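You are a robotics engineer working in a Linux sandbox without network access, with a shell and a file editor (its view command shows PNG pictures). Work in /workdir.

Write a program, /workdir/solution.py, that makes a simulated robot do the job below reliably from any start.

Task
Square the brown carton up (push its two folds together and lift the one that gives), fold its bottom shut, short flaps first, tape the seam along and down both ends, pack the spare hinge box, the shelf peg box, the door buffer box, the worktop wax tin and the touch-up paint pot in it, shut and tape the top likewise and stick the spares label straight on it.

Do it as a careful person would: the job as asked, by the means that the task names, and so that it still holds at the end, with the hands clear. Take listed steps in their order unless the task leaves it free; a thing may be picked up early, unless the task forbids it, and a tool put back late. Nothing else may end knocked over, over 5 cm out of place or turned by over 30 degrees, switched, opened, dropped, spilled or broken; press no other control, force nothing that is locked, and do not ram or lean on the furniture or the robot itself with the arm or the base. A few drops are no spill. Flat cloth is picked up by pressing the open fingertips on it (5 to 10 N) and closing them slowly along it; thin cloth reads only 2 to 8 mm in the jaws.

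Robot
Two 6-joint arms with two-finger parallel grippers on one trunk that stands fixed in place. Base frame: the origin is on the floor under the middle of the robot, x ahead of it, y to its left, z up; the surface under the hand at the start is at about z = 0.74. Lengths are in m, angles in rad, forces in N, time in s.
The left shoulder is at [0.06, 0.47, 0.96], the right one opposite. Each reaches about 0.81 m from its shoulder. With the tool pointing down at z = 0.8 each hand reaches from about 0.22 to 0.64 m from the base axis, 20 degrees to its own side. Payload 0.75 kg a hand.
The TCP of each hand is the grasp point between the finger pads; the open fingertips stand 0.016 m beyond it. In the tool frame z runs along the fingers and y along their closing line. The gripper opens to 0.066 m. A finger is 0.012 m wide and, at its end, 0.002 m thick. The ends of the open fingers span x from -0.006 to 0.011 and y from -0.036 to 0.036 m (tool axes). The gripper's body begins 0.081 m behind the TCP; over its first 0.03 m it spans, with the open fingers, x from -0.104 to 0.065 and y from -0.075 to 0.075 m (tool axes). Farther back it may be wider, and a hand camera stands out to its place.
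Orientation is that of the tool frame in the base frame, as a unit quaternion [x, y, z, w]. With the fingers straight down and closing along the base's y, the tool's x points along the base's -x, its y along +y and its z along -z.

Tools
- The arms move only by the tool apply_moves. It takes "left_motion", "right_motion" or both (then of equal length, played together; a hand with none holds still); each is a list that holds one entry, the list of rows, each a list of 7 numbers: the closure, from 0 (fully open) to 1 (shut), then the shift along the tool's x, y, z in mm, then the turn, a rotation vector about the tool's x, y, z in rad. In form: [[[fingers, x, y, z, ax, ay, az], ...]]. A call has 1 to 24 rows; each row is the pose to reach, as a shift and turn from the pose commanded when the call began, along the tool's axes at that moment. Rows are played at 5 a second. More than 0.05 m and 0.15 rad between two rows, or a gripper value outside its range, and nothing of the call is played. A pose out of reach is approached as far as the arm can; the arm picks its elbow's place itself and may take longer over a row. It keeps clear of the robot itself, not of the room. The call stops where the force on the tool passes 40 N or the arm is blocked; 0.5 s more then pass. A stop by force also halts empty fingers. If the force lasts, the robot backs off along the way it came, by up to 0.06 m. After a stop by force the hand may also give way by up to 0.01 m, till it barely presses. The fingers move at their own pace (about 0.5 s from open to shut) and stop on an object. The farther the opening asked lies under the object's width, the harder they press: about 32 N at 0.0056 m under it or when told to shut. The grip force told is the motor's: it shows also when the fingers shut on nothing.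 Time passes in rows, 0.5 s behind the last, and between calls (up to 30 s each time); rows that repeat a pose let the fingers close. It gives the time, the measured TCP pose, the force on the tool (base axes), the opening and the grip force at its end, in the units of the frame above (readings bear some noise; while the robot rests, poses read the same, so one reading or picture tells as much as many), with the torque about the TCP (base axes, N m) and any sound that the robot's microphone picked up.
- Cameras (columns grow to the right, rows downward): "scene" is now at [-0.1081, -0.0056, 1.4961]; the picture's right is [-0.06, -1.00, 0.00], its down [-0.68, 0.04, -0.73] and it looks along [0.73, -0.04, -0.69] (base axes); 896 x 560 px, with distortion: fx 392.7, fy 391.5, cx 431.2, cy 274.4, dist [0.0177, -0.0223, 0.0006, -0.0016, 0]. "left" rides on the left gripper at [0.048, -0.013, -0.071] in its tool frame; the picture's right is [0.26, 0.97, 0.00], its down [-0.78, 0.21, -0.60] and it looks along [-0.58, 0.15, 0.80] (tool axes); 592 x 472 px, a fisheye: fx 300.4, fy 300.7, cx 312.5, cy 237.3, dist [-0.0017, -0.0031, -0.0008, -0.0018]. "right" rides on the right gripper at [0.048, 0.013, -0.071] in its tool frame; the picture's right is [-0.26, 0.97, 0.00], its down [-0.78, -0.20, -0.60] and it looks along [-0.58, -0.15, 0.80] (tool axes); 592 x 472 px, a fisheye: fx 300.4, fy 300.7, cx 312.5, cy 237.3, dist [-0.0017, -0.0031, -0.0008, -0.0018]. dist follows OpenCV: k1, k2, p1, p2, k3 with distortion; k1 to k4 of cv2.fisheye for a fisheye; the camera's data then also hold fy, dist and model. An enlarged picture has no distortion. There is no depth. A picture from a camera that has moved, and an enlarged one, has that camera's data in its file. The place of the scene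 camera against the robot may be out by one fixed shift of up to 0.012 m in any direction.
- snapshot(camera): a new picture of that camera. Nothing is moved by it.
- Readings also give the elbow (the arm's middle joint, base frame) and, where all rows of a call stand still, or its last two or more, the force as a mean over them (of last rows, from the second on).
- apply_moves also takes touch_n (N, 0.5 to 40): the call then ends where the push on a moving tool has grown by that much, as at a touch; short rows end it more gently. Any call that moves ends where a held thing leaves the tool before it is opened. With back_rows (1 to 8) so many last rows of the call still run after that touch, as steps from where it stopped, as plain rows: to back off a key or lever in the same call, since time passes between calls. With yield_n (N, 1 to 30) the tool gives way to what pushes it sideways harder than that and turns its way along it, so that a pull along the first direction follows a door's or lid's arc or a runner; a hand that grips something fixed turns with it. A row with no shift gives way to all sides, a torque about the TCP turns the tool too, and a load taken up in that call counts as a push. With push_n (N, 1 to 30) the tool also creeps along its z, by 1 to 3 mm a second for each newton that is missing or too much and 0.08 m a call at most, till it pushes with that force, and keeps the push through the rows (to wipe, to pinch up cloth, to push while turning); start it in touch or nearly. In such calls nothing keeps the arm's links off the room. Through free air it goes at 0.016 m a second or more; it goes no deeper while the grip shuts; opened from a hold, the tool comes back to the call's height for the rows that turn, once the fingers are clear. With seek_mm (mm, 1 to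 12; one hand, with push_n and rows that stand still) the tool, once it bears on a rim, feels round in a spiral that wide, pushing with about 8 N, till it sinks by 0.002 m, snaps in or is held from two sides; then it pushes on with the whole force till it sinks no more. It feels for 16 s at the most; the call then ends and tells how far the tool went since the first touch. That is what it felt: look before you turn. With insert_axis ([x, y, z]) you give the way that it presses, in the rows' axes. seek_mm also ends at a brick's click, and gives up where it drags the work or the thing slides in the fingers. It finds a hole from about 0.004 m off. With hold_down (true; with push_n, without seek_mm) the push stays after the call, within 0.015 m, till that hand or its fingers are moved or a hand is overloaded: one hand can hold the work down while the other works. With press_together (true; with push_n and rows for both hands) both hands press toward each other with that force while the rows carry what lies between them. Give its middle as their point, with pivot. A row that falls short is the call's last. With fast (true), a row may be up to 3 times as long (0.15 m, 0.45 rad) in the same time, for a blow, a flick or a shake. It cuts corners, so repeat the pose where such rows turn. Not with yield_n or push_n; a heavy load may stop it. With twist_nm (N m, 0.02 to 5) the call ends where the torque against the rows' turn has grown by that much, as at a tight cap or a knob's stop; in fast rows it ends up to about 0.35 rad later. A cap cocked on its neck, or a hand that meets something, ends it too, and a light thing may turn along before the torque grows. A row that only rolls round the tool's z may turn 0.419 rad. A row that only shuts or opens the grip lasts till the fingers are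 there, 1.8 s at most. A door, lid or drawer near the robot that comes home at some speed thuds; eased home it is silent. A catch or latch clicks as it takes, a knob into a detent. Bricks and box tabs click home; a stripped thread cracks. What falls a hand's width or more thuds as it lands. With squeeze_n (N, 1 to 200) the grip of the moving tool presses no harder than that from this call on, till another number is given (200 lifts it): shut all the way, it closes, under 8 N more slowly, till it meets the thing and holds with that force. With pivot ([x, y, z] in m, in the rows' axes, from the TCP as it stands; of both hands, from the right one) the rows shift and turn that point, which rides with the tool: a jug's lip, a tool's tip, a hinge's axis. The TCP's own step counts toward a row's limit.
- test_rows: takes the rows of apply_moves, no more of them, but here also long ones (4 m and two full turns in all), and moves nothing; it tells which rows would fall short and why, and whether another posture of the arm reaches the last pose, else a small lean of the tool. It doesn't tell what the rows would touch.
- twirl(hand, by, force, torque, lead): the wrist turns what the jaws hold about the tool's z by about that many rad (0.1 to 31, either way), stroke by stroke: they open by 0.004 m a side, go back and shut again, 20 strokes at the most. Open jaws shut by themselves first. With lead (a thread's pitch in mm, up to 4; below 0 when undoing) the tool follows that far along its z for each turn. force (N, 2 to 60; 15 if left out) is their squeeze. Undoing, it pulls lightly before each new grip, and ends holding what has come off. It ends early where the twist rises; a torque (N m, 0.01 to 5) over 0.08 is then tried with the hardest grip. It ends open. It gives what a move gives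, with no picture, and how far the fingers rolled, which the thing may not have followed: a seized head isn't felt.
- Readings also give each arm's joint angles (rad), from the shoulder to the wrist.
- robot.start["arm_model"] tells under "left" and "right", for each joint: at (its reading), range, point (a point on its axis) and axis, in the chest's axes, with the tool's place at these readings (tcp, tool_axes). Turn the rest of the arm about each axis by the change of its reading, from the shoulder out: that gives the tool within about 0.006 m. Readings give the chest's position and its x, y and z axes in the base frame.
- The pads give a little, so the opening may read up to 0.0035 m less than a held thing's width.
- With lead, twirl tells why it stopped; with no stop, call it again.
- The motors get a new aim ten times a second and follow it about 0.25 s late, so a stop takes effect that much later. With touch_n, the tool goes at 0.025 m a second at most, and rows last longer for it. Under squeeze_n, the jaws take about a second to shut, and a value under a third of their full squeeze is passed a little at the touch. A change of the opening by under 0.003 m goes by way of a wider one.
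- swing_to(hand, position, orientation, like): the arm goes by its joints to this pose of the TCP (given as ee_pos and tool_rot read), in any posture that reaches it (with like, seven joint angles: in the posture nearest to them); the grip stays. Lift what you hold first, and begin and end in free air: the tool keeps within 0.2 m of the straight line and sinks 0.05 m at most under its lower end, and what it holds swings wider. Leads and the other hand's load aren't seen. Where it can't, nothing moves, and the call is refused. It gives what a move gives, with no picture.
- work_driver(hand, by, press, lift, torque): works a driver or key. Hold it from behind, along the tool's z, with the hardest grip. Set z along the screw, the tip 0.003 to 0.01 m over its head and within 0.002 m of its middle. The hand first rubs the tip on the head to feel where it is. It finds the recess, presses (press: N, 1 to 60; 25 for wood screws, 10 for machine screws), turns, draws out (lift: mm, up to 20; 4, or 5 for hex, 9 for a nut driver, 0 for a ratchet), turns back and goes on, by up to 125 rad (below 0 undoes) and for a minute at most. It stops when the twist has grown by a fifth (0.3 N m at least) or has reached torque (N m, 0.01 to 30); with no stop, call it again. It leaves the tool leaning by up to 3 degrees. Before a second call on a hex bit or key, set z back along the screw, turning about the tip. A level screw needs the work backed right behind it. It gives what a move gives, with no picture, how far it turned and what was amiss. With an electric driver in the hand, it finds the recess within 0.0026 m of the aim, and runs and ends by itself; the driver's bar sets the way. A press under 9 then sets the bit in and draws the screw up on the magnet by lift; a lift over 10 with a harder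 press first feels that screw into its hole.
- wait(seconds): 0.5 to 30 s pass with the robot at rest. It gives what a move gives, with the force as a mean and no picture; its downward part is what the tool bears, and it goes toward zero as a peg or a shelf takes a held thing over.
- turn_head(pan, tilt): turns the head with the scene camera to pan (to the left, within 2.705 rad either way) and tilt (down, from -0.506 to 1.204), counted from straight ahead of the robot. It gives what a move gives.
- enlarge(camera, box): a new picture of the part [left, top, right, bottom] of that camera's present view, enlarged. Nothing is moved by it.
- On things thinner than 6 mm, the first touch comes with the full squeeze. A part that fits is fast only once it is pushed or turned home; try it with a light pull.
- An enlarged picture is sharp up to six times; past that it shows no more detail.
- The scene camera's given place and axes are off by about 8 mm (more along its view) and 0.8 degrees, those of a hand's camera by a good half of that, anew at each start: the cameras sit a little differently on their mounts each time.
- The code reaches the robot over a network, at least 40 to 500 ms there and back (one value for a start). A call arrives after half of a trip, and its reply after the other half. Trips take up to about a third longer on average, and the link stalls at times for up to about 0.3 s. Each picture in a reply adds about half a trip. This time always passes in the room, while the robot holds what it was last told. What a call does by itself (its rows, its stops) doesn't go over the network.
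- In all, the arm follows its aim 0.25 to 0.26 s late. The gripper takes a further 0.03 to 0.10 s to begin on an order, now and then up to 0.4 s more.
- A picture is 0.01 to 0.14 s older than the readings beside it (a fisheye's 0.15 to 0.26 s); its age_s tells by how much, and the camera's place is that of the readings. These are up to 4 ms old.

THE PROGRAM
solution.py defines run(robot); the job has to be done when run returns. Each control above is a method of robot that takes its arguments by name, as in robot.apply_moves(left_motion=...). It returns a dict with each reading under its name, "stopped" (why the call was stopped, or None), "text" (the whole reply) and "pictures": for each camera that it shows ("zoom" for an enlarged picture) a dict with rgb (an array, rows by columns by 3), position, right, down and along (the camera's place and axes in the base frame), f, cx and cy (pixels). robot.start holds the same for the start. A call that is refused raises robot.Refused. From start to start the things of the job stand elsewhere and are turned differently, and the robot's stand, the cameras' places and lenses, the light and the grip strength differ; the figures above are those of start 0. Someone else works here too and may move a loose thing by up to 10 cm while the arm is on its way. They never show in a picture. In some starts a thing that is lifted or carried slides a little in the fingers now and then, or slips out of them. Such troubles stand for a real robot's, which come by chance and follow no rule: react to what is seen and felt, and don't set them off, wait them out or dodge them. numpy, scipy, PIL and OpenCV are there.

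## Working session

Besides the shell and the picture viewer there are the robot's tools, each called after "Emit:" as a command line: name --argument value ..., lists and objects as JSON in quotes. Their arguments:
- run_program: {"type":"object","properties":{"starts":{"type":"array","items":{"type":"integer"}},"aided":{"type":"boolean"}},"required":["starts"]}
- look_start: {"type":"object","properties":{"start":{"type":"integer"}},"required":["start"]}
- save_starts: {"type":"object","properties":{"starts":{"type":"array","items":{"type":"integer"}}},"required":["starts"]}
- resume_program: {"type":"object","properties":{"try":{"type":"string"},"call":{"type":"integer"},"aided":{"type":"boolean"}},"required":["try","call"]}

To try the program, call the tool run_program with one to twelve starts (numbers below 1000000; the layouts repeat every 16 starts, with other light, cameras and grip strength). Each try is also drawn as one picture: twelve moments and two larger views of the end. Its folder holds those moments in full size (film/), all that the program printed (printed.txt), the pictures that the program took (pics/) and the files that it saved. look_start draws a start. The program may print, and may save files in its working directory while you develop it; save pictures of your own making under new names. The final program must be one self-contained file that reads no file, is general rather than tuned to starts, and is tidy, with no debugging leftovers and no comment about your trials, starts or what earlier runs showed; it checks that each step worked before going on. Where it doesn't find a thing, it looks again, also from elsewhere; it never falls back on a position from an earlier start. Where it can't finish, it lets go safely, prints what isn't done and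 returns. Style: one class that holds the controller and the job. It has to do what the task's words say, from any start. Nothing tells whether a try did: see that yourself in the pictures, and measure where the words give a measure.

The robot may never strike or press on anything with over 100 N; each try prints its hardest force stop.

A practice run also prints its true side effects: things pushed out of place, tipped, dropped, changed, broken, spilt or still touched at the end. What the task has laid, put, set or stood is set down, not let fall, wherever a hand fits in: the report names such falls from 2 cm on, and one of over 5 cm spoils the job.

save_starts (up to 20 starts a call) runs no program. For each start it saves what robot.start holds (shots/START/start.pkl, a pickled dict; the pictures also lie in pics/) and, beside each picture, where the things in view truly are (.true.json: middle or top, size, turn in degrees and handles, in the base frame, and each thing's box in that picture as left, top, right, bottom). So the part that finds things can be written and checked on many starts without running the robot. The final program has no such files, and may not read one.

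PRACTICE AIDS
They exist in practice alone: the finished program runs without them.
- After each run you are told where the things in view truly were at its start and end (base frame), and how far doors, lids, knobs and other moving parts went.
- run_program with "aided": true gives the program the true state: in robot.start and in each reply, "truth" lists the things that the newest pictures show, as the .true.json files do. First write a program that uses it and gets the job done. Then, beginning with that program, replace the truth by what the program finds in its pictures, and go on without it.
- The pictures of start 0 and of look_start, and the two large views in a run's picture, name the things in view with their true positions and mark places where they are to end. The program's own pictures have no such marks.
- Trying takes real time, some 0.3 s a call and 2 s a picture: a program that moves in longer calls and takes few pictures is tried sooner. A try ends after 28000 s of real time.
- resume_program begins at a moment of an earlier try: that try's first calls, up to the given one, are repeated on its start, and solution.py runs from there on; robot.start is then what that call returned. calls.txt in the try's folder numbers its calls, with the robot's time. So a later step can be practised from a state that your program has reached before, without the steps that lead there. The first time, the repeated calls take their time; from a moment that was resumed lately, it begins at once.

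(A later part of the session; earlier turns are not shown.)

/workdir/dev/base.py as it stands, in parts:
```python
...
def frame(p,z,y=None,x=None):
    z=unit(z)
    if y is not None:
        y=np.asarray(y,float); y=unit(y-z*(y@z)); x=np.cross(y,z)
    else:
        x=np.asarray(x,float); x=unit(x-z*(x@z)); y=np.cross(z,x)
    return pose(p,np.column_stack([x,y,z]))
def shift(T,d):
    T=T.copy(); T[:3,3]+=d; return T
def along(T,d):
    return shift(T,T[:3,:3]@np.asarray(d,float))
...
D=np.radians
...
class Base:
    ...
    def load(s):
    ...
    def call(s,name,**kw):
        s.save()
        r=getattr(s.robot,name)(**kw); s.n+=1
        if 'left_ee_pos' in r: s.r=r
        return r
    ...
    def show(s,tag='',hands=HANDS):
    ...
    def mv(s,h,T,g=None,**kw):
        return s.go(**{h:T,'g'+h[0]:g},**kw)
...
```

Emit:
run_program --starts '[13]' --aided true

```text
start 13: the program ran to its end; ended at 21 s after 16 calls; force stops 0; side effects: spares carton right bottom is still touched; spares carton front bottom is still touched; picture: runs/014_start13/film.png
truly, at the start (base frame, m): brown carton middle [0.487, -0.142, 0.742], turned -112.0 degrees; spare hinge box middle [0.392, 0.192, 0.757], turned 100.0 degrees; brown carton inside top [0.445, -0.126, 0.828], turned -112.0 degrees; shelf peg box middle [0.338, 0.027, 0.753], turned -52.0 degrees; door buffer box middle [0.494, 0.179, 0.755], turned -62.0 degrees; worktop wax tin middle [0.37, 0.286, 0.753], turned -118.0 degrees; touch-up paint pot middle [0.48, 0.069, 0.765], turned -167.0 degrees; spares label middle [0.609, 0.121, 0.815], turned -94.0 degrees; brown carton left bottom flap middle [0.416, -0.076, 0.749], turned to 0.0 degrees (shut 90.0, open 0.0);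 brown carton front bottom flap middle [0.399, -0.107, 0.742], turned to 0.0 degrees (shut 90.0, open 0.0); brown carton back bottom flap middle [0.337, -0.265, 0.752], turned to 0.0 degrees (shut 90.0, open 0.0); brown carton left wall middle [0.499, -0.109, 0.749], turned to 2.0 degrees (shut 90.0, open 0.0); label feeder middle [0.635, 0.119, 0.777], turned -94.0 degrees; brown carton back wall middle [0.424, -0.3, 0.752], turned to 178.0 degrees (shut 90.0, open 0.0); brown carton left top flap middle [0.583, -0.143, 0.749], turned to 0.0 degrees (shut 90.0, open 0.0); brown carton front top flap middle [0.574, -0.177, 0.742], turned to 0.0 degrees (shut 90.0, open 0.0)
truly, at the end (base frame, m): brown carton middle [0.503, -0.139, 0.744], turned -114.0 degrees; spare hinge box middle [0.392, 0.192, 0.757], turned 100.0 degrees; brown carton inside top [0.463, -0.121, 0.831], turned -114.0 degrees; shelf peg box middle [0.338, 0.027, 0.753], turned -52.0 degrees; door buffer box middle [0.494, 0.179, 0.755], turned -62.0 degrees; worktop wax tin middle [0.37, 0.286, 0.753], turned -118.0 degrees; touch-up paint pot middle [0.48, 0.069, 0.765], turned -167.0 degrees; spares label middle [0.609, 0.121, 0.815], turned -94.0 degrees; brown carton front bottom flap middle [0.417, -0.101, 0.743], turned to -1.2 degrees (shut 90.0, open 0.0); brown carton left bottom flap middle [0.438, -0.065, 0.779], turned to 0.0 degrees (shut 90.0, open 0.0); brown carton right bottom flap middle [0.341, -0.285, 0.779], turned to 1.9 degrees (shut 90.0, open 0.0); brown carton back bottom flap middle [0.354, -0.245, 0.814], turned to -0.7 degrees (shut 90.0, open 0.0); brown carton right wall middle [0.423, -0.322, 0.777], turned to 21.9 degrees (shut 90.0, open 0.0); brown carton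 back wall middle [0.44, -0.283, 0.812], turned to 158.1 degrees (shut 90.0, open 0.0); brown carton left wall middle [0.521, -0.101, 0.779], turned to 21.9 degrees (shut 90.0, open 0.0); brown carton right top flap middle [0.505, -0.358, 0.777], turned to -0.0 degrees (shut 90.0, open 0.0)
truly, parts that move: brown carton left bottom flap turns from 90 (shut) to 0 (open) degrees: 0 at the start, 0 to 0 on the way, 0 at the end; brown carton front bottom flap turns from 90 (shut) to 0 (open) degrees: 0 at the start, -1.2 to 0 on the way, -1.2 at the end; brown carton back bottom flap turns from 90 (shut) to 0 (open) degrees: 0 at the start, -0.7 to 0 on the way, -0.7 at the end; brown carton left wall turns from 90 (shut) to 0 (open) degrees: 2 at the start, 2 to 21.9 on the way, 21.9 at the end; brown carton back wall turns from 90 (shut) to 0 (open) degrees: 178 at the start, 158.1 to 178 on the way, 158.1 at the end; brown carton left top flap turns from 90 (shut) to 0 (open) degrees: 0 at the start, 0 to 0 on the way, 0 at the end; brown carton front top flap turns from 90 (shut) to 0 (open) degrees: 0 at the start, 0 to 0.1 on the way, 0.1 at the end; brown carton back top flap turns from 90 (shut) to 0 (open) degrees: 0 at the start, 0 to 0 on the way, 0 at the end
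[4 t=7.0] touch | l [ 0.34  -0.067  0.754] err [-3.  9. -6.] 2.4d F[-0.3 -0.1 -1.3] gap 0.0 STOP stopped in row 6 (left hand): 
[5 t=9.8] touch | r [ 0.277 -0.381  0.775] err [-5.  2. -0.] 1.1d F[-2.6 -2.1  1.6] gap 0.0654 STOP stopped in row 10 (right hand)
[7 t=12.9] push | l [ 0.34  -0.067  0.755] err [-3.  9. -6.] 2.3d F[ 0.6 -0.4  0.4] gap 0.0 | r [ 0.287 -0.353  0.776] err [-7.  1. -2.] 1.5d F[-2.1 -3.6  2.7] gap 0.0657
[8 t=15.3] in | l [ 0.368 -0.082  0.754] err [-8.  6. -3.] 1.9d F[-1.7  4.6  1.6] gap 0.0
[9 t=16.6] down | l [ 0.37  -0.084  0.754] err [-5.  4.  9.] 1.5d F[-3.   5.4  9.7] gap 0.0
[10 t=17.7] arc 7 | l [ 0.37  -0.085  0.754] err [-5.  3.  9.] 1.4d F[-3.5  5.6  9.1] gap 0.0 | r [ 0.293 -0.353  0.789] err [-1. -1. -3.] 0.9d F[ 0.8 -0.2 -3.1] gap 0.0658
   truth front bottom:-0.3 left bottom:0 right bottom:0.5 back bottom:-0.1 left wall:5.6 back wall:174.4 back top:0 front top:0.1 ([0.503, -0.139, 0.743], -114.0, 0) inside [0.463, -0.121, 0.83]
[13 t=19.4] arc 14 | l [ 0.37  -0.085  0.754] err [-5.  3.  9.] 1.4d F[-3.9  6.8 10.7] gap 0.0 | r [ 0.295 -0.35   0.81 ] err [-0. -1. -2.] 1.0d F[ 1.2 -2.7 -3.5] gap 0.0658
   truth front bottom:-0.9 left bottom:0 right bottom:1.1 back bottom:-0.4 left wall:11.8 back wall:168.2 back top:0 front top:0.1 ([0.503, -0.139, 0.743], -114.0, 1) inside [0.463, -0.12, 0.83]
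[15 t=21.0] arc 25 | l [ 0.37  -0.085  0.754] err [-5.  3.  9.] 1.4d F[-4.3  5.9 10.6] gap 0.0 | r [ 0.298 -0.341  0.839] err [-1. -2. -4.] 1.1d F[ 0.6 -1.5 -3.8] gap 0.0658
   truth front bottom:-1.2 left bottom:0 right bottom:1.9 back bottom:-0.7 back wall:158.1 left wall:21.9 back top:0 front top:0.1 ([0.503, -0.139, 0.744], -114.0, 1) inside [0.463, -0.121, 0.831]
```

```bash
cd /workdir; python3 dev/mont.py last -3 3 500
```

```text
/workdir/runs/014_start13 3 (1500, 314)
```

View /workdir/tmp/m.png

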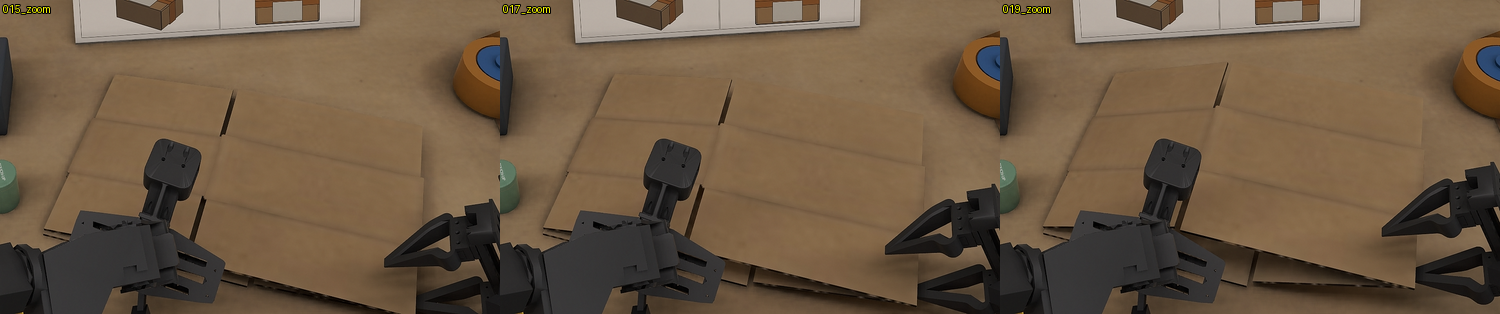

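```bash
cd /workdir; ls; ls runs | tail -20; cat dev/base.py; cat solution.py
```

```text
dev
pics
runs
shots
solution.py
start0
tmp
002_start0
003_start0
004_start3
005_start3
006_start3
007_start3
008_start13
009_start13
010_start13
011_start13
012_start13
013_start13
014_start13
import numpy as np, os, sys, time, pickle, glob, json
from scipy.spatial.transform import Rotation as Rot
import cv2
from kin import *
np.set_printoptions(precision=4, suppress=True, linewidth=160)
def unit(v): v=np.asarray(v,float); return v/np.linalg.norm(v)
def pose(p,R):
    T=np.eye(4); T[:3,:3]=R; T[:3,3]=p; return T
def frame(p,z,y=None,x=None):
    z=unit(z)
    if y is not None:
        y=np.asarray(y,float); y=unit(y-z*(y@z)); x=np.cross(y,z)
    else:
        x=np.asarray(x,float); x=unit(x-z*(x@z)); y=np.cross(z,x)
    return pose(p,np.column_stack([x,y,z]))
def shift(T,d):
    T=T.copy(); T[:3,3]+=d; return T
def along(T,d):
    return shift(T,T[:3,:3]@np.asarray(d,float))
def turned(T,axis,ang,about=None):
    R=Rot.from_rotvec(unit(axis)*ang).as_matrix(); c=T[:3,3] if about is None else np.asarray(about)
    return pose(c+R@(T[:3,3]-c),R@T[:3,:3])
def between(A,B,t):
    rv=Rot.from_matrix(B[:3,:3]@A[:3,:3].T).as_rotvec()
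    return pose(A[:3,3]*(1-t)+B[:3,3]*t,Rot.from_rotvec(rv*t).as_matrix()@A[:3,:3])
def apart(A,B):
    return np.linalg.norm(A[:3,3]-B[:3,3]), Rot.from_matrix(B[:3,:3]@A[:3,:3].T).magnitude()
def down(p,yaw=0.): return pose(p,Rz(yaw)@np.diag([-1.,1,-1]))
D=np.radians
HANDS=('left','right')
class Base:
    def __init__(s,robot):
        s.robot=robot; s.r=robot.start; s.n=0; s.t0=time.time()
        s.st={}
        s.cmd={h:s.at(h) for h in HANDS}; s.grip={h:0. for h in HANDS}
        if s.r.get('clock',0)>0 or 'left_ee_pos' not in s.r: s.load()
    def key(s): return np.array([s.r['clock']*0.01,*s.r['left_ee_pos'],*s.r['right_ee_pos'],s.r['left_finger_gap'],s.r['right_finger_gap']])
    def load(s):
        k=s.key(); best=(1e9,None,None)
        for f in sorted(glob.glob('/workdir/runs/*/state.pkl'),key=os.path.getmtime)[-60:]:
            with open(f,'rb') as fh:
                while True:
                    try: kk,v=pickle.load(fh)
                    except Exception: break
                    if not isinstance(kk,str) and np.abs(kk-k).sum()<=best[0]: best=(np.abs(kk-k).sum(),v,f)
        if best[0]<0.03: s.cmd,s.grip,s.st=pickle.loads(best[1])
        print('state',best[2],round(best[0],4))
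    def save(s):
        with open('state.pkl','ab') as f: pickle.dump((s.key(),pickle.dumps((s.cmd,s.grip,s.st))),f)
    def call(s,name,**kw):
        s.save()
        r=getattr(s.robot,name)(**kw); s.n+=1
        if 'left_ee_pos' in r: s.r=r
        return r
    def at(s,h): return pose(s.r[h+'_ee_pos'],Rot.from_quat(s.r[h+'_tool_rot']).as_matrix())
    def q(s,h): return q6(h,s.r[h+'_joint angles'])
    def force(s,h): return np.array(s.r[h+'_ft_force'])
    def gap(s,h): return s.r[h+'_finger_gap']
    def show(s,tag='',hands=HANDS):
        o=f'[{s.n} t={s.r["clock"]}] {tag}'
        for h in hands:
            e=s.at(h)[:3,3]-s.cmd[h][:3,3]
            o+=f' | {h[0]} {s.at(h)[:3,3].round(3)} err {(e*1000).round(0)} {np.degrees(apart(s.at(h),s.cmd[h])[1]):.1f}d F{s.force(h)} gap {s.gap(h)}'
        if s.r.get('stopped'): o+=' STOP '+str(s.r['stopped'])[:(30 if 'as much as was asked' in s.r['stopped'] else 300)]
        for l in s.r['text'].split('\n'):
            if not l.startswith(('stopped in','clock','left_','right_','chest','head pan','left joints','right joints')): o+=' // '+l
        print(o)
    def swing(s,h,T,like=None):
        if like is None:
            sol=[q for q in ik(h,T) if margin(q)>0]
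            if sol: like=min(sol,key=lambda q:np.abs(q-s.q(h)).sum())
        kw={} if like is None else {'like':[float(v) for v in q7(h,like)]}
        s.call('swing_to',hand=h,position=T[:3,3].tolist(),orientation=Rot.from_matrix(T[:3,:3]).as_quat().tolist(),**kw)
        s.cmd[h]=T.copy(); s.save()
    def go(s,left=None,right=None,step=0.04,turn=0.14,gl=None,gr=None,hold=0,**kw):
        """left/right: a pose or list of poses (equal length when both)"""
        P={h:([p] if isinstance(p,np.ndarray) else list(p)) for h,p in zip(HANDS,(left,right)) if p is not None}
        for h,g in zip(HANDS,(gl,gr)):
            if g is not None:
                s.grip[h]=g
                if h not in P: P[h]=[s.cmd[h]]
        n=max(len(p) for p in P.values())
        for h in P: P[h]=P[h]+[P[h][-1]]*(n-len(P[h]))
        rows={h:[] for h in P}; last={h:s.cmd[h] for h in P}
        for i in range(n):
            k=1
            for h in P:
                d,a=apart(last[h],P[h][i]); k=max(k,int(np.ceil(d/step-1e-6)),int(np.ceil(a/turn-1e-6)))
            for h in P:
                rows[h]+=[between(last[h],P[h][i],(j+1)/k) for j in range(k)]; last[h]=P[h][i]
        for h in P: rows[h]+=[rows[h][-1]]*hold
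        N=len(next(iter(rows.values())))
        for a in range(0,N,24):
            args={}
            for h in P:
                inv=np.linalg.inv(s.cmd[h]); L=[]
                for T in rows[h][a:a+24]:
                    d=inv@T; L.append([float(s.grip[h]),*(d[:3,3]*1000).tolist(),*Rot.from_matrix(d[:3,:3]).as_rotvec().tolist()])
                args[h+'_motion']=[L]
            err={h:s.at(h)[:3,3]-s.cmd[h][:3,3] for h in P}
            r=s.call('apply_moves',**args,**kw)
            if r['stopped']:
                import re
                m=re.search(r'row (\d+)',r['stopped']); k=int(m.group(1))-1 if m else 0
                for h in P:
                    path=[s.cmd[h]]+rows[h][a:a+24]; M=s.at(h)
                    c=[between(path[i],path[i+1],t) for i in range(max(0,k-2),min(k+1,len(path)-1)) for t in np.linspace(0,1,21)]
                    if 'on the row' in r['stopped'] and c: s.cmd[h]=min(c,key=lambda T:np.dot(apart(T,M),[1,.02]))
                    else: s.cmd[h]=M
                s.save(); return False
            for h in P: s.cmd[h]=rows[h][a:a+24][-1]
            s.save()
        return True
    def mv(s,h,T,g=None,**kw):
        return s.go(**{h:T,'g'+h[0]:g},**kw)
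    def snap(s,cam='scene',tag=''):
        r=s.call('snapshot',camera=cam); s.truth={t['name']:t for t in r.get('truth',[])} if isinstance(r.get('truth'),list) else r.get('truth')
        return r['pictures'][cam]
    def zoom(s,cam,box):
        r=s.call('enlarge',camera=cam,box=[int(b) for b in box]); s.truth={t['name']:t for t in r.get('truth',[])} if isinstance(r.get('truth'),list) else r.get('truth')
        return r['pictures']['zoom']
def project(pic,P):
    P=np.atleast_2d(P)-pic['position']; c=np.stack([P@pic['right'],P@pic['down'],P@pic['along']],-1)
    m=pic.get('model'); fy=pic.get('fy',pic['f'])
    if m=='fisheye':
        r=np.hypot(c[...,0],c[...,1])+1e-12; th=np.arctan2(r,c[...,2]); k=pic['dist']
        td=th*(1+k[0]*th**2+k[1]*th**4+k[2]*th**6+k[3]*th**8); x=c[...,0]*td/r; y=c[...,1]*td/r
    else:
        x=c[...,0]/c[...,2]; y=c[...,1]/c[...,2]
        if m=='radial':
            k1,k2,p1,p2,k3=pic['dist']; r2=x*x+y*y; f=1+k1*r2+k2*r2**2+k3*r2**3
            x,y=x*f+2*p1*x*y+p2*(r2+2*x*x),y*f+p1*(r2+2*y*y)+2*p2*x*y
    return np.stack([x*pic['f']+pic['cx'],y*fy+pic['cy']],-1)
def rays(pic,uv):
    uv=np.atleast_2d(np.asarray(uv,float)); m=pic.get('model'); fy=pic.get('fy',pic['f'])
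    x=(uv[:,0]-pic['cx'])/pic['f']; y=(uv[:,1]-pic['cy'])/fy
    if m=='fisheye':
        td=np.hypot(x,y)+1e-12; th=td.copy(); k=pic['dist']
        for _ in range(8): th=td/(1+k[0]*th**2+k[1]*th**4+k[2]*th**6+k[3]*th**8)
        c=np.stack([x/td*np.sin(th),y/td*np.sin(th),np.cos(th)],-1)
    else:
        if m=='radial':
            u=cv2.undistortPoints(np.stack([x,y],-1)[:,None],np.eye(3),np.array(pic['dist'],float))[:,0]; x,y=u[:,0],u[:,1]
        c=np.stack([x,y,np.ones_like(x)],-1)
    d=c@np.array([pic['right'],pic['down'],pic['along']]); return d/np.linalg.norm(d,axis=1,keepdims=True)
def onplane(pic,uv,z):
    d=rays(pic,uv); p=np.array(pic['position']); return p+d*((z-p[2])/d[:,2])[:,None]
def loadpic(f):
    f=f[:-4] if f.endswith('.png') else f
    p=json.load(open(f+'.json')); p={k:(np.array(v) if isinstance(v,list) else v) for k,v in p.items()}
    p['rgb']=cv2.imread(f+'.png')[...,::-1].copy(); return p
def tsum(s):
    T=s.truth or {}; o=[]
    for n,t in T.items():
        if 'moves' in t: o.append(n.replace('brown carton ','').replace(' flap','')+':%g'%t['now'])
    c=T.get('brown carton')
    print('   truth',' '.join(o), '' if not c else (c['centre'],c['yaw'],c['tilt']), 'inside',T.get('brown carton inside',{}).get('top'))
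def lookat(s,P,half=0.3,cam='scene'):
    pic=s.st.get('scenepic')
    if pic is None:
        pic={k:v for k,v in s.snap('scene').items() if k!='rgb'}; s.st['scenepic']=pic
    uv=project(pic,P)[0]; w=half*pic['f']/np.linalg.norm(np.array(P)-pic['position']); h=w*560/896
    z=s.zoom('scene',[max(uv[0]-w,0),max(uv[1]-h,0),min(uv[0]+w,896),min(uv[1]+h,560)]); tsum(s); return z
Base.look=lookat
import sys; sys.path.insert(0,'/workdir/dev')
from base import *
Z=np.array([0,0,1.])
def tip(p,z,y,off=0): T=frame(p,z,y=y); return along(T,[0,off,-0.016])
def run(robot):
    s=Base(robot)
    C=np.array([0.487,-0.142,0.74]); yaw=D(-112); a=np.array([np.cos(yaw),np.sin(yaw),0]); b=np.array([-a[1],a[0],0])
    tl=D(30); tr=D(58)
    L=tip(C-0.008*a-0.15*b,-Z*np.cos(tl)+b*np.sin(tl),-a); R=tip(C+0.305*a-0.10*b,-Z*np.cos(tr)-a*np.sin(tr),Z,0.034)
    s.swing('right',shift(R,[0,0,0.15])); s.swing('left',shift(L,[0,0,0.15]))
    s.go(shift(L,[0,0,0.03]),shift(R,[0,0,0.03]),gl=1)
    for h,T in (('left',L),('right',R)):
        s.mv(h,shift(T,[0,0,-0.02]),step=0.004,touch_n=3); s.show('touch',[h])
    s.mv('right',shift(s.cmd['right'],0.002*Z),step=0.004)
    s.mv('right',shift(s.cmd['right'],-0.032*a),step=0.004); s.show('push')
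    s.mv('left',shift(s.cmd['left'],0.034*b-0.004*Z),step=0.004); s.show('in',['left'])
    s.mv('left',shift(s.cmd['left'],-0.012*Z),step=0.004); s.show('down',['left'])
    pass
    R=s.cmd['right']; th0=D(2)
    for th in (7,14,25):
        t=D(th); P=[shift(R,0.17*((np.cos(x)-np.cos(th0))*a+(np.sin(x)-np.sin(th0))*Z)) for x in [t]]
        s.mv('right',P,step=0.01); s.show('arc %d'%th)
        s.look(C+0.08*a+0.05*Z)
```

```bash
cd /workdir; cat dev/kin.py; cat dev/rect.py; cat dev/mont.py; cat runs/014_start13/calls.txt | cut -c1-200; cat runs/014_start13/printed.txt | cut -c1-260
```

```text
import numpy as np
from scipy.spatial.transform import Rotation as Rot
SH={'left':np.array([0.06,0.47,0.96]),'right':np.array([0.06,-0.47,0.96])}
LO=np.array([-3.05433,-1.81514,0.03491,-3.05433,-1.8326,-3.05433]); HI=np.array([3.05433,1.22173,3.10669,3.05433,2.19911,3.05433])
L1=np.hypot(.3,.06); A1=np.arctan2(.06,.3); L2=.3; L3=.2
def Rx(a): c,s=np.cos(a),np.sin(a); return np.array([[1,0,0],[0,c,-s],[0,s,c]])
def Ry(a): c,s=np.cos(a),np.sin(a); return np.array([[c,0,s],[0,1,0],[-s,0,c]])
def Rz(a): c,s=np.cos(a),np.sin(a); return np.array([[c,-s,0],[s,c,0],[0,0,1]])
TOOL=Ry(np.pi/2)
def q6(hand,j):
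    q=np.array([j[0],j[1],j[3],j[4],j[5],j[6]],float)
    if hand=='left': q[[0,3,5]]*=-1
    return q
def q7(hand,q):
    q=np.array(q,float)
    if hand=='left': q[[0,3,5]]*=-1
    return [q[0],q[1],0.,q[2],q[3],q[4],q[5]]
def fk(hand,q,pts=False):
    R=Rz(q[0])@Ry(q[1]); e=SH[hand]+R@[.06,0,.3]
    R=R@Ry(q[2]-np.pi/2); w=e+R@[.3,0,0]
    R=R@Rx(q[3])@Ry(q[4])@Rx(q[5]); T=np.eye(4); T[:3,:3]=R@TOOL; T[:3,3]=w+R@[L3,0,0]
    return (T,e,w) if pts else T
def ik(hand,T):
    """both wrist solutions (elbow up)"""
    w=T[:3,3]-L3*T[:3,2]-SH[hand]; r=np.hypot(w[0],w[1]); d=np.linalg.norm(w)
    if d>L1+L2-1e-4 or d<0.05: return []
    q0=np.arctan2(w[1],w[0]); up=np.arctan2(r,w[2])-np.arccos((L1*L1+d*d-L2*L2)/(2*L1*d))
    q1=up-A1; q2=np.pi-np.arccos((L1*L1+L2*L2-d*d)/(2*L1*L2))+A1
    M=(Rz(q0)@Ry(q1+q2-np.pi/2)).T@T[:3,:3]@TOOL.T
    out=[]
    for s in (1,-1):
        b=s*np.arccos(np.clip(M[0,0],-1,1))
        out.append(np.array([q0,q1,q2,np.arctan2(s*M[1,0],-s*M[2,0]),b,np.arctan2(s*M[0,1],s*M[0,2])]))
    return out
def margin(q): return min((q-LO).min(),(HI-q).min())
if __name__=='__main__':
    import pickle
    for s in range(4):
        d=pickle.load(open(f'/workdir/shots/{s}/start.pkl','rb'))
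        for h in SH:
            q=q6(h,d[h+'_joint angles']); T=fk(h,q)
            print(np.round(T[:3,3]-d[h+'_ee_pos'],4), np.round((Rot.from_matrix(T[:3,:3])*Rot.from_quat(d[h+'_tool_rot']).inv()).as_rotvec(),3), np.round(ik(h,T)[0]-q,4))
from base import *
def rect(pic,o,u,v,ur,vr,res=0.0005):
    a=np.arange(ur[0],ur[1],res); b=np.arange(vr[1],vr[0],-res)
    P=np.asarray(o)+a[None,:,None]*u+b[:,None,None]*v
    uv=project(pic,P.reshape(-1,3)).reshape(len(b),len(a),2).astype(np.float32)
    return cv2.remap(pic['rgb'],uv[...,0],uv[...,1],cv2.INTER_CUBIC)
def grid(im,ur,vr,res,step=0.02):
    im=im.copy()
    for a in np.arange(np.ceil(ur[0]/step)*step,ur[1],step):
        x=int(round((a-ur[0])/res)); im[::4,min(x,im.shape[1]-1)]=(0,255,0); cv2.putText(im,'%d'%round(a*1000),(x+2,10),0,0.35,(255,255,255))
    for b in np.arange(np.ceil(vr[0]/step)*step,vr[1],step):
        y=int(round((vr[1]-b)/res)); im[min(y,im.shape[0]-1),::4]=(0,255,0); cv2.putText(im,'%d'%round(b*1000),(2,y-2),0,0.35,(255,255,255))
    return im
import sys,glob,re
from PIL import Image, ImageDraw
# mont.py run pattern(s) [cols] [width]
run=sorted(glob.glob(f'/workdir/runs/{sys.argv[1]}*'))[-1] if sys.argv[1]!='last' else sorted(glob.glob('/workdir/runs/*'),key=lambda d:int(d.split('/')[-1].split('_')[0]))[-1]
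sel=sys.argv[2]; cols=int(sys.argv[3]) if len(sys.argv)>3 else 3; w=int(sys.argv[4]) if len(sys.argv)>4 else 560
fs=sorted(glob.glob(run+'/pics/*.png'),key=lambda f:int(f.split('/')[-1].split('_')[0]))
if sel=='film': fs=sorted(glob.glob(run+'/film/*.png'))
elif sel=='all': fs=[f for f in fs if not f.split('/')[-1].startswith('000')]
elif sel in('zoom','scene','left','right'): fs=[f for f in fs if sel in f.split('/')[-1] and not f.split('/')[-1].startswith('000')]
elif sel.startswith('-'): fs=fs[int(sel):]
else:
    want=set()
    for a in sel.split(','):
        if '-' in a: x,y=a.split('-'); want|=set(range(int(x),int(y)+1))
        else: want.add(int(a))
    fs=[f for f in fs if int(f.split('/')[-1].split('_')[0]) in want]
ims=[Image.open(f).convert('RGB') for f in fs]; ims=[i.resize((w,int(i.height*w/i.width)),Image.LANCZOS) for i in ims]
h=max(i.height for i in ims); W=Image.new('RGB',(w*min(cols,len(ims)),h*((len(ims)+cols-1)//cols)))
for k,(i,f) in enumerate(zip(ims,fs)):
    ImageDraw.Draw(i).text((3,3),f.split('/')[-1][:-4],fill=(255,255,0),stroke_width=1,stroke_fill=(0,0,0)); W.paste(i,((k%cols)*w,(k//cols)*h))
W.save('/workdir/tmp/m.png'); print(run,len(ims),W.size)
1 2.6 s swing_to
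2 4.0 s swing_to
3 5.3 s apply_moves
4 7.0 s apply_moves
5 9.8 s apply_moves
6 10.6 s apply_moves
7 12.9 s apply_moves
8 15.3 s apply_moves
9 16.6 s apply_moves
10 17.7 s apply_moves
11 17.8 s snapshot
12 18.0 s enlarge
13 19.4 s apply_moves
14 19.5 s enlarge
15 21.0 s apply_moves
16 21.2 s enlarge
[4 t=7.0] touch | l [ 0.34  -0.067  0.754] err [-3.  9. -6.] 2.4d F[-0.3 -0.1 -1.3] gap 0.0 STOP stopped in row 6 (left hand): 
[5 t=9.8] touch | r [ 0.277 -0.381  0.775] err [-5.  2. -0.] 1.1d F[-2.6 -2.1  1.6] gap 0.0654 STOP stopped in row 10 (right hand)
[7 t=12.9] push | l [ 0.34  -0.067  0.755] err [-3.  9. -6.] 2.3d F[ 0.6 -0.4  0.4] gap 0.0 | r [ 0.287 -0.353  0.776] err [-7.  1. -2.] 1.5d F[-2.1 -3.6  2.7] gap 0.0657
[8 t=15.3] in | l [ 0.368 -0.082  0.754] err [-8.  6. -3.] 1.9d F[-1.7  4.6  1.6] gap 0.0
[9 t=16.6] down | l [ 0.37  -0.084  0.754] err [-5.  4.  9.] 1.5d F[-3.   5.4  9.7] gap 0.0
[10 t=17.7] arc 7 | l [ 0.37  -0.085  0.754] err [-5.  3.  9.] 1.4d F[-3.5  5.6  9.1] gap 0.0 | r [ 0.293 -0.353  0.789] err [-1. -1. -3.] 0.9d F[ 0.8 -0.2 -3.1] gap 0.0658
   truth front bottom:-0.3 left bottom:0 right bottom:0.5 back bottom:-0.1 left wall:5.6 back wall:174.4 back top:0 front top:0.1 ([0.503, -0.139, 0.743], -114.0, 0) inside [0.463, -0.121, 0.83]
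[13 t=19.4] arc 14 | l [ 0.37  -0.085  0.754] err [-5.  3.  9.] 1.4d F[-3.9  6.8 10.7] gap 0.0 | r [ 0.295 -0.35   0.81 ] err [-0. -1. -2.] 1.0d F[ 1.2 -2.7 -3.5] gap 0.0658
   truth front bottom:-0.9 left bottom:0 right bottom:1.1 back bottom:-0.4 left wall:11.8 back wall:168.2 back top:0 front top:0.1 ([0.503, -0.139, 0.743], -114.0, 1) inside [0.463, -0.12, 0.83]
[15 t=21.0] arc 25 | l [ 0.37  -0.085  0.754] err [-5.  3.  9.] 1.4d F[-4.3  5.9 10.6] gap 0.0 | r [ 0.298 -0.341  0.839] err [-1. -2. -4.] 1.1d F[ 0.6 -1.5 -3.8] gap 0.0658
   truth front bottom:-1.2 left bottom:0 right bottom:1.9 back bottom:-0.7 back wall:158.1 left wall:21.9 back top:0 front top:0.1 ([0.503, -0.139, 0.744], -114.0, 1) inside [0.463, -0.121, 0.831]
```

View /workdir/start0/pics/000_scene.png

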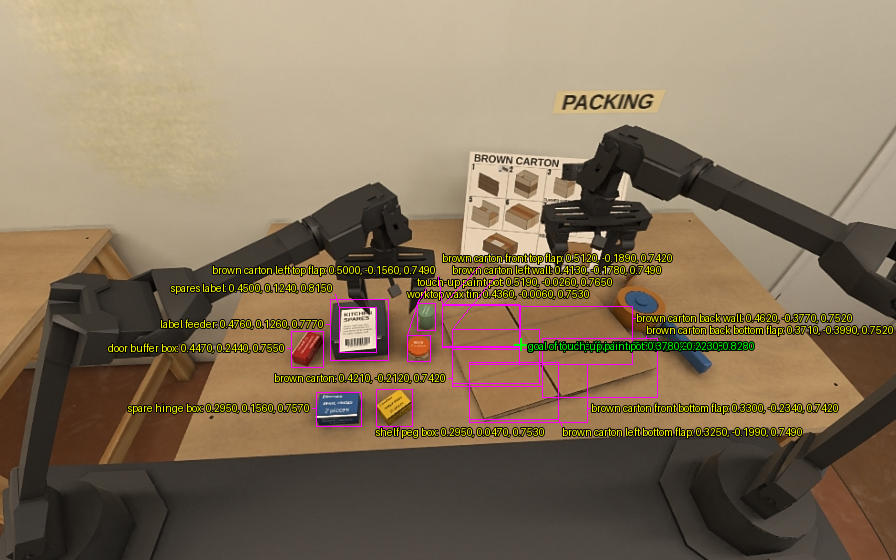

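```bash
cd /workdir; python3 dev/mont.py last zoom 2 700; python3 - <<'E'
import json
for s in (0,13):
    d=json.load(open(f'/workdir/shots/{s}/pics/000_scene.true.json'))
    print(s)
    for t in (d if isinstance(d,list) else d.get('things',d)):
        print('  ',{k:v for k,v in t.items() if k!='box'})
    break
E
```

```text
/workdir/runs/014_start13 3 (1400, 878)
0
   {'name': 'brown carton', 'centre': [0.421, -0.212, 0.742], 'size': [0.24, 0.101, 0.004], 'yaw': -76.0, 'tilt': 0, 'foot_top_z': [0.74, 0.743]}
   {'name': 'spare hinge box', 'centre': [0.295, 0.156, 0.757], 'size': [0.078, 0.05, 0.034], 'yaw': -90.0, 'tilt': 0, 'foot_top_z': [0.74, 0.774]}
   {'name': 'brown carton inside', 'top': [0.378, -0.223, 0.828], 'size': [0.228, 0.158], 'yaw': -76.0}
   {'name': 'shelf peg box', 'centre': [0.295, 0.047, 0.753], 'size': [0.058, 0.04, 0.026], 'yaw': -54.0, 'tilt': 0, 'foot_top_z': [0.74, 0.766]}
   {'name': 'door buffer box', 'centre': [0.447, 0.244, 0.755], 'size': [0.07, 0.036, 0.03], 'yaw': 159.0, 'tilt': 0, 'foot_top_z': [0.74, 0.77]}
   {'name': 'worktop wax tin', 'centre': [0.436, -0.006, 0.753], 'size': [0.052, 0.052, 0.027], 'yaw': -93.0, 'tilt': 0, 'foot_top_z': [0.74, 0.767]}
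   {'name': 'touch-up paint pot', 'centre': [0.519, -0.026, 0.765], 'size': [0.042, 0.042, 0.05], 'yaw': 159.0, 'tilt': 0, 'foot_top_z': [0.74, 0.79]}
   {'name': 'spares label', 'centre': [0.45, 0.124, 0.815], 'size': [0.076, 0.114, 0.0], 'yaw': -86.0, 'tilt': 0, 'foot_top_z': [0.814, 0.816]}
   {'name': 'label feeder', 'centre': [0.476, 0.126, 0.777], 'size': [0.12, 0.118, 0.075], 'yaw': -86.0, 'tilt': 0, 'foot_top_z': [0.74, 0.815]}
   {'name': 'brown carton left bottom flap', 'centre': [0.325, -0.199, 0.749], 'handles': [[0.298, -0.234, 0.75]], 'moves': 'turns', 'axis': [0.24, -0.97, 0.03], 'pivot': [0.367, -0.189, 0.749], 'now': 0.0, 'shut_open': [90.0, 0.0]}
   {'name': 'brown carton front bottom flap', 'centre': [0.33, -0.234, 0.742], 'handles': [[0.287, -0.205, 0.742]], 'moves': 'turns', 'axis': [-0.24, 0.97, 0.0], 'pivot': [0.372, -0.224, 0.742], 'now': 0.0, 'shut_open': [90.0, 0.0]}
   {'name': 'brown carton left wall', 'centre': [0.413, -0.178, 0.749], 'moves': 'turns', 'axis': [-0.97, -0.24, 0.0], 'pivot': [0.433, -0.26, 0.75], 'now': 2.0, 'shut_open': [90.0, 0.0]}
   {'name': 'brown carton back bottom flap', 'centre': [0.371, -0.399, 0.752], 'handles': [[0.347, -0.446, 0.752]], 'moves': 'turns', 'axis': [0.24, -0.97, 0.0], 'pivot': [0.413, -0.389, 0.752], 'now': 0.0, 'shut_open': [90.0, 0.0]}
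   {'name': 'brown carton back wall', 'centre': [0.462, -0.377, 0.752], 'moves': 'turns', 'axis': [-0.97, -0.24, 0.0], 'pivot': [0.491, -0.493, 0.75], 'now': 178.0, 'shut_open': [90.0, 0.0]}
   {'name': 'brown carton left top flap', 'centre': [0.5, -0.156, 0.749], 'handles': [[0.534, -0.148, 0.749]], 'moves': 'turns', 'axis': [-0.24, 0.97, -0.03], 'pivot': [0.458, -0.167, 0.749], 'now': 0.0, 'shut_open': [90.0, 0.0]}
   {'name': 'brown carton front top flap', 'centre': [0.512, -0.189, 0.742], 'handles': [[0.546, -0.181, 0.742]], 'moves': 'turns', 'axis': [0.24, -0.97, 0.0], 'pivot': [0.47, -0.2, 0.742], 'now': 0.0, 'shut_open': [90.0, 0.0]}
```

View /workdir/tmp/m.png

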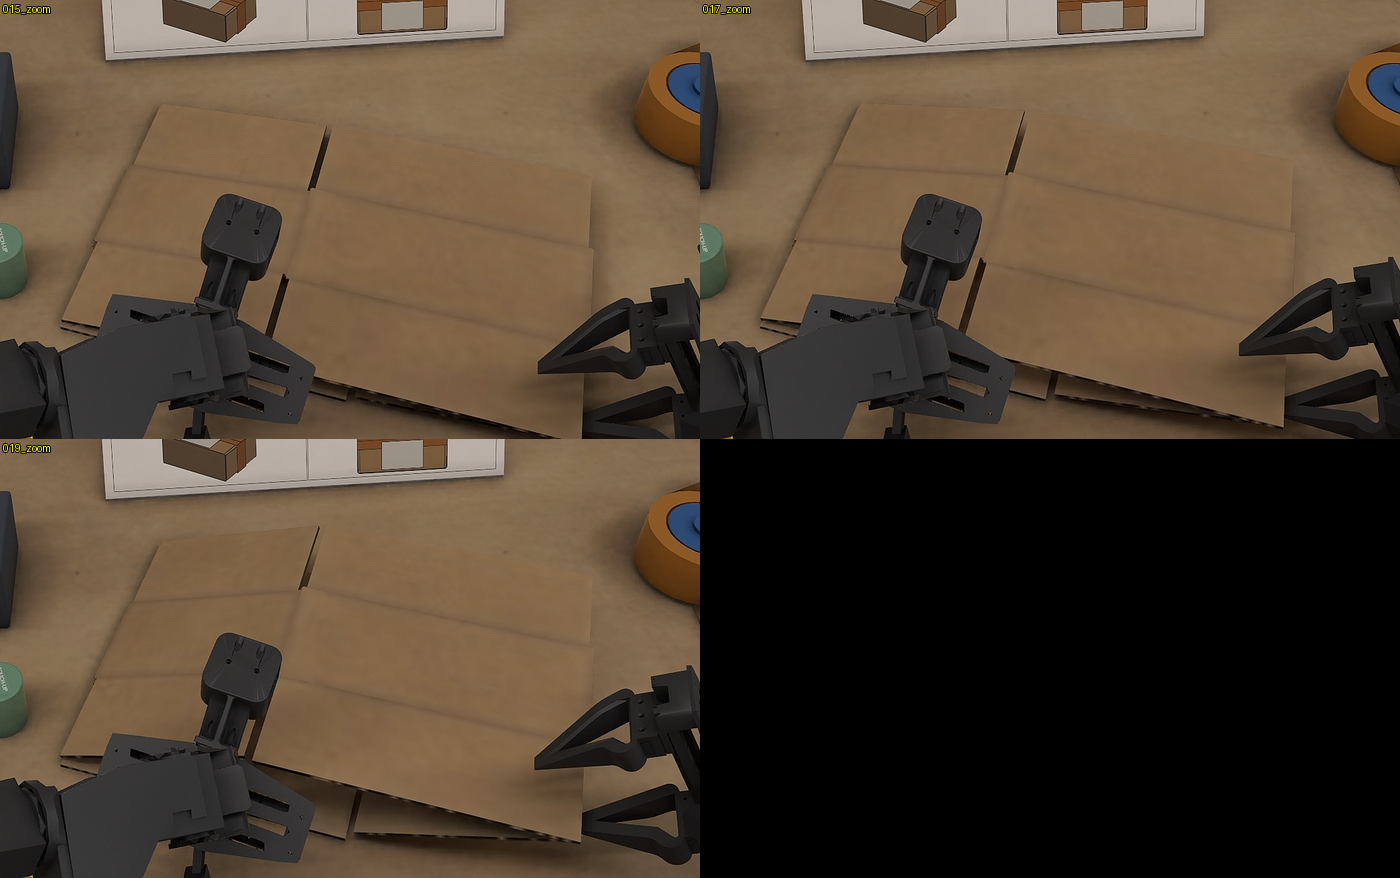

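```bash
cd /workdir; cat > solution.py <<'E'
import sys; sys.path.insert(0,'/workdir/dev')
from base import *
Z=np.array([0,0,1.])
def tip(p,z,y,off=0): T=frame(p,z,y=y); return along(T,[0,off,-0.016])
def run(robot):
    s=Base(robot)
    C=np.array([0.503,-0.139,0.74]); yaw=D(-114); a=np.array([np.cos(yaw),np.sin(yaw),0]); b=np.array([-a[1],a[0],0])
    s.show('start')
    R=s.cmd['right']; th0=D(25)
    def arc(t): return shift(R,0.17*((np.cos(t)-np.cos(th0))*a+(np.sin(t)-np.sin(th0))*Z))
    last=25
    for th in (45,70,90,105):
        s.mv('right',[arc(D(x)) for x in np.linspace(last,th,4)[1:]],step=0.02); last=th; s.show('arc %d'%th)
        s.look(C+0.08*a+0.05*Z)
    s.mv('right',shift(s.cmd['right'],0.08*a+0.03*Z),step=0.01); s.show('off')
    s.look(C+0.08*a+0.05*Z)
    s.call('wait',seconds=10)
    s.look(C+0.08*a+0.05*Z)
E
```

```text
(no output)
```

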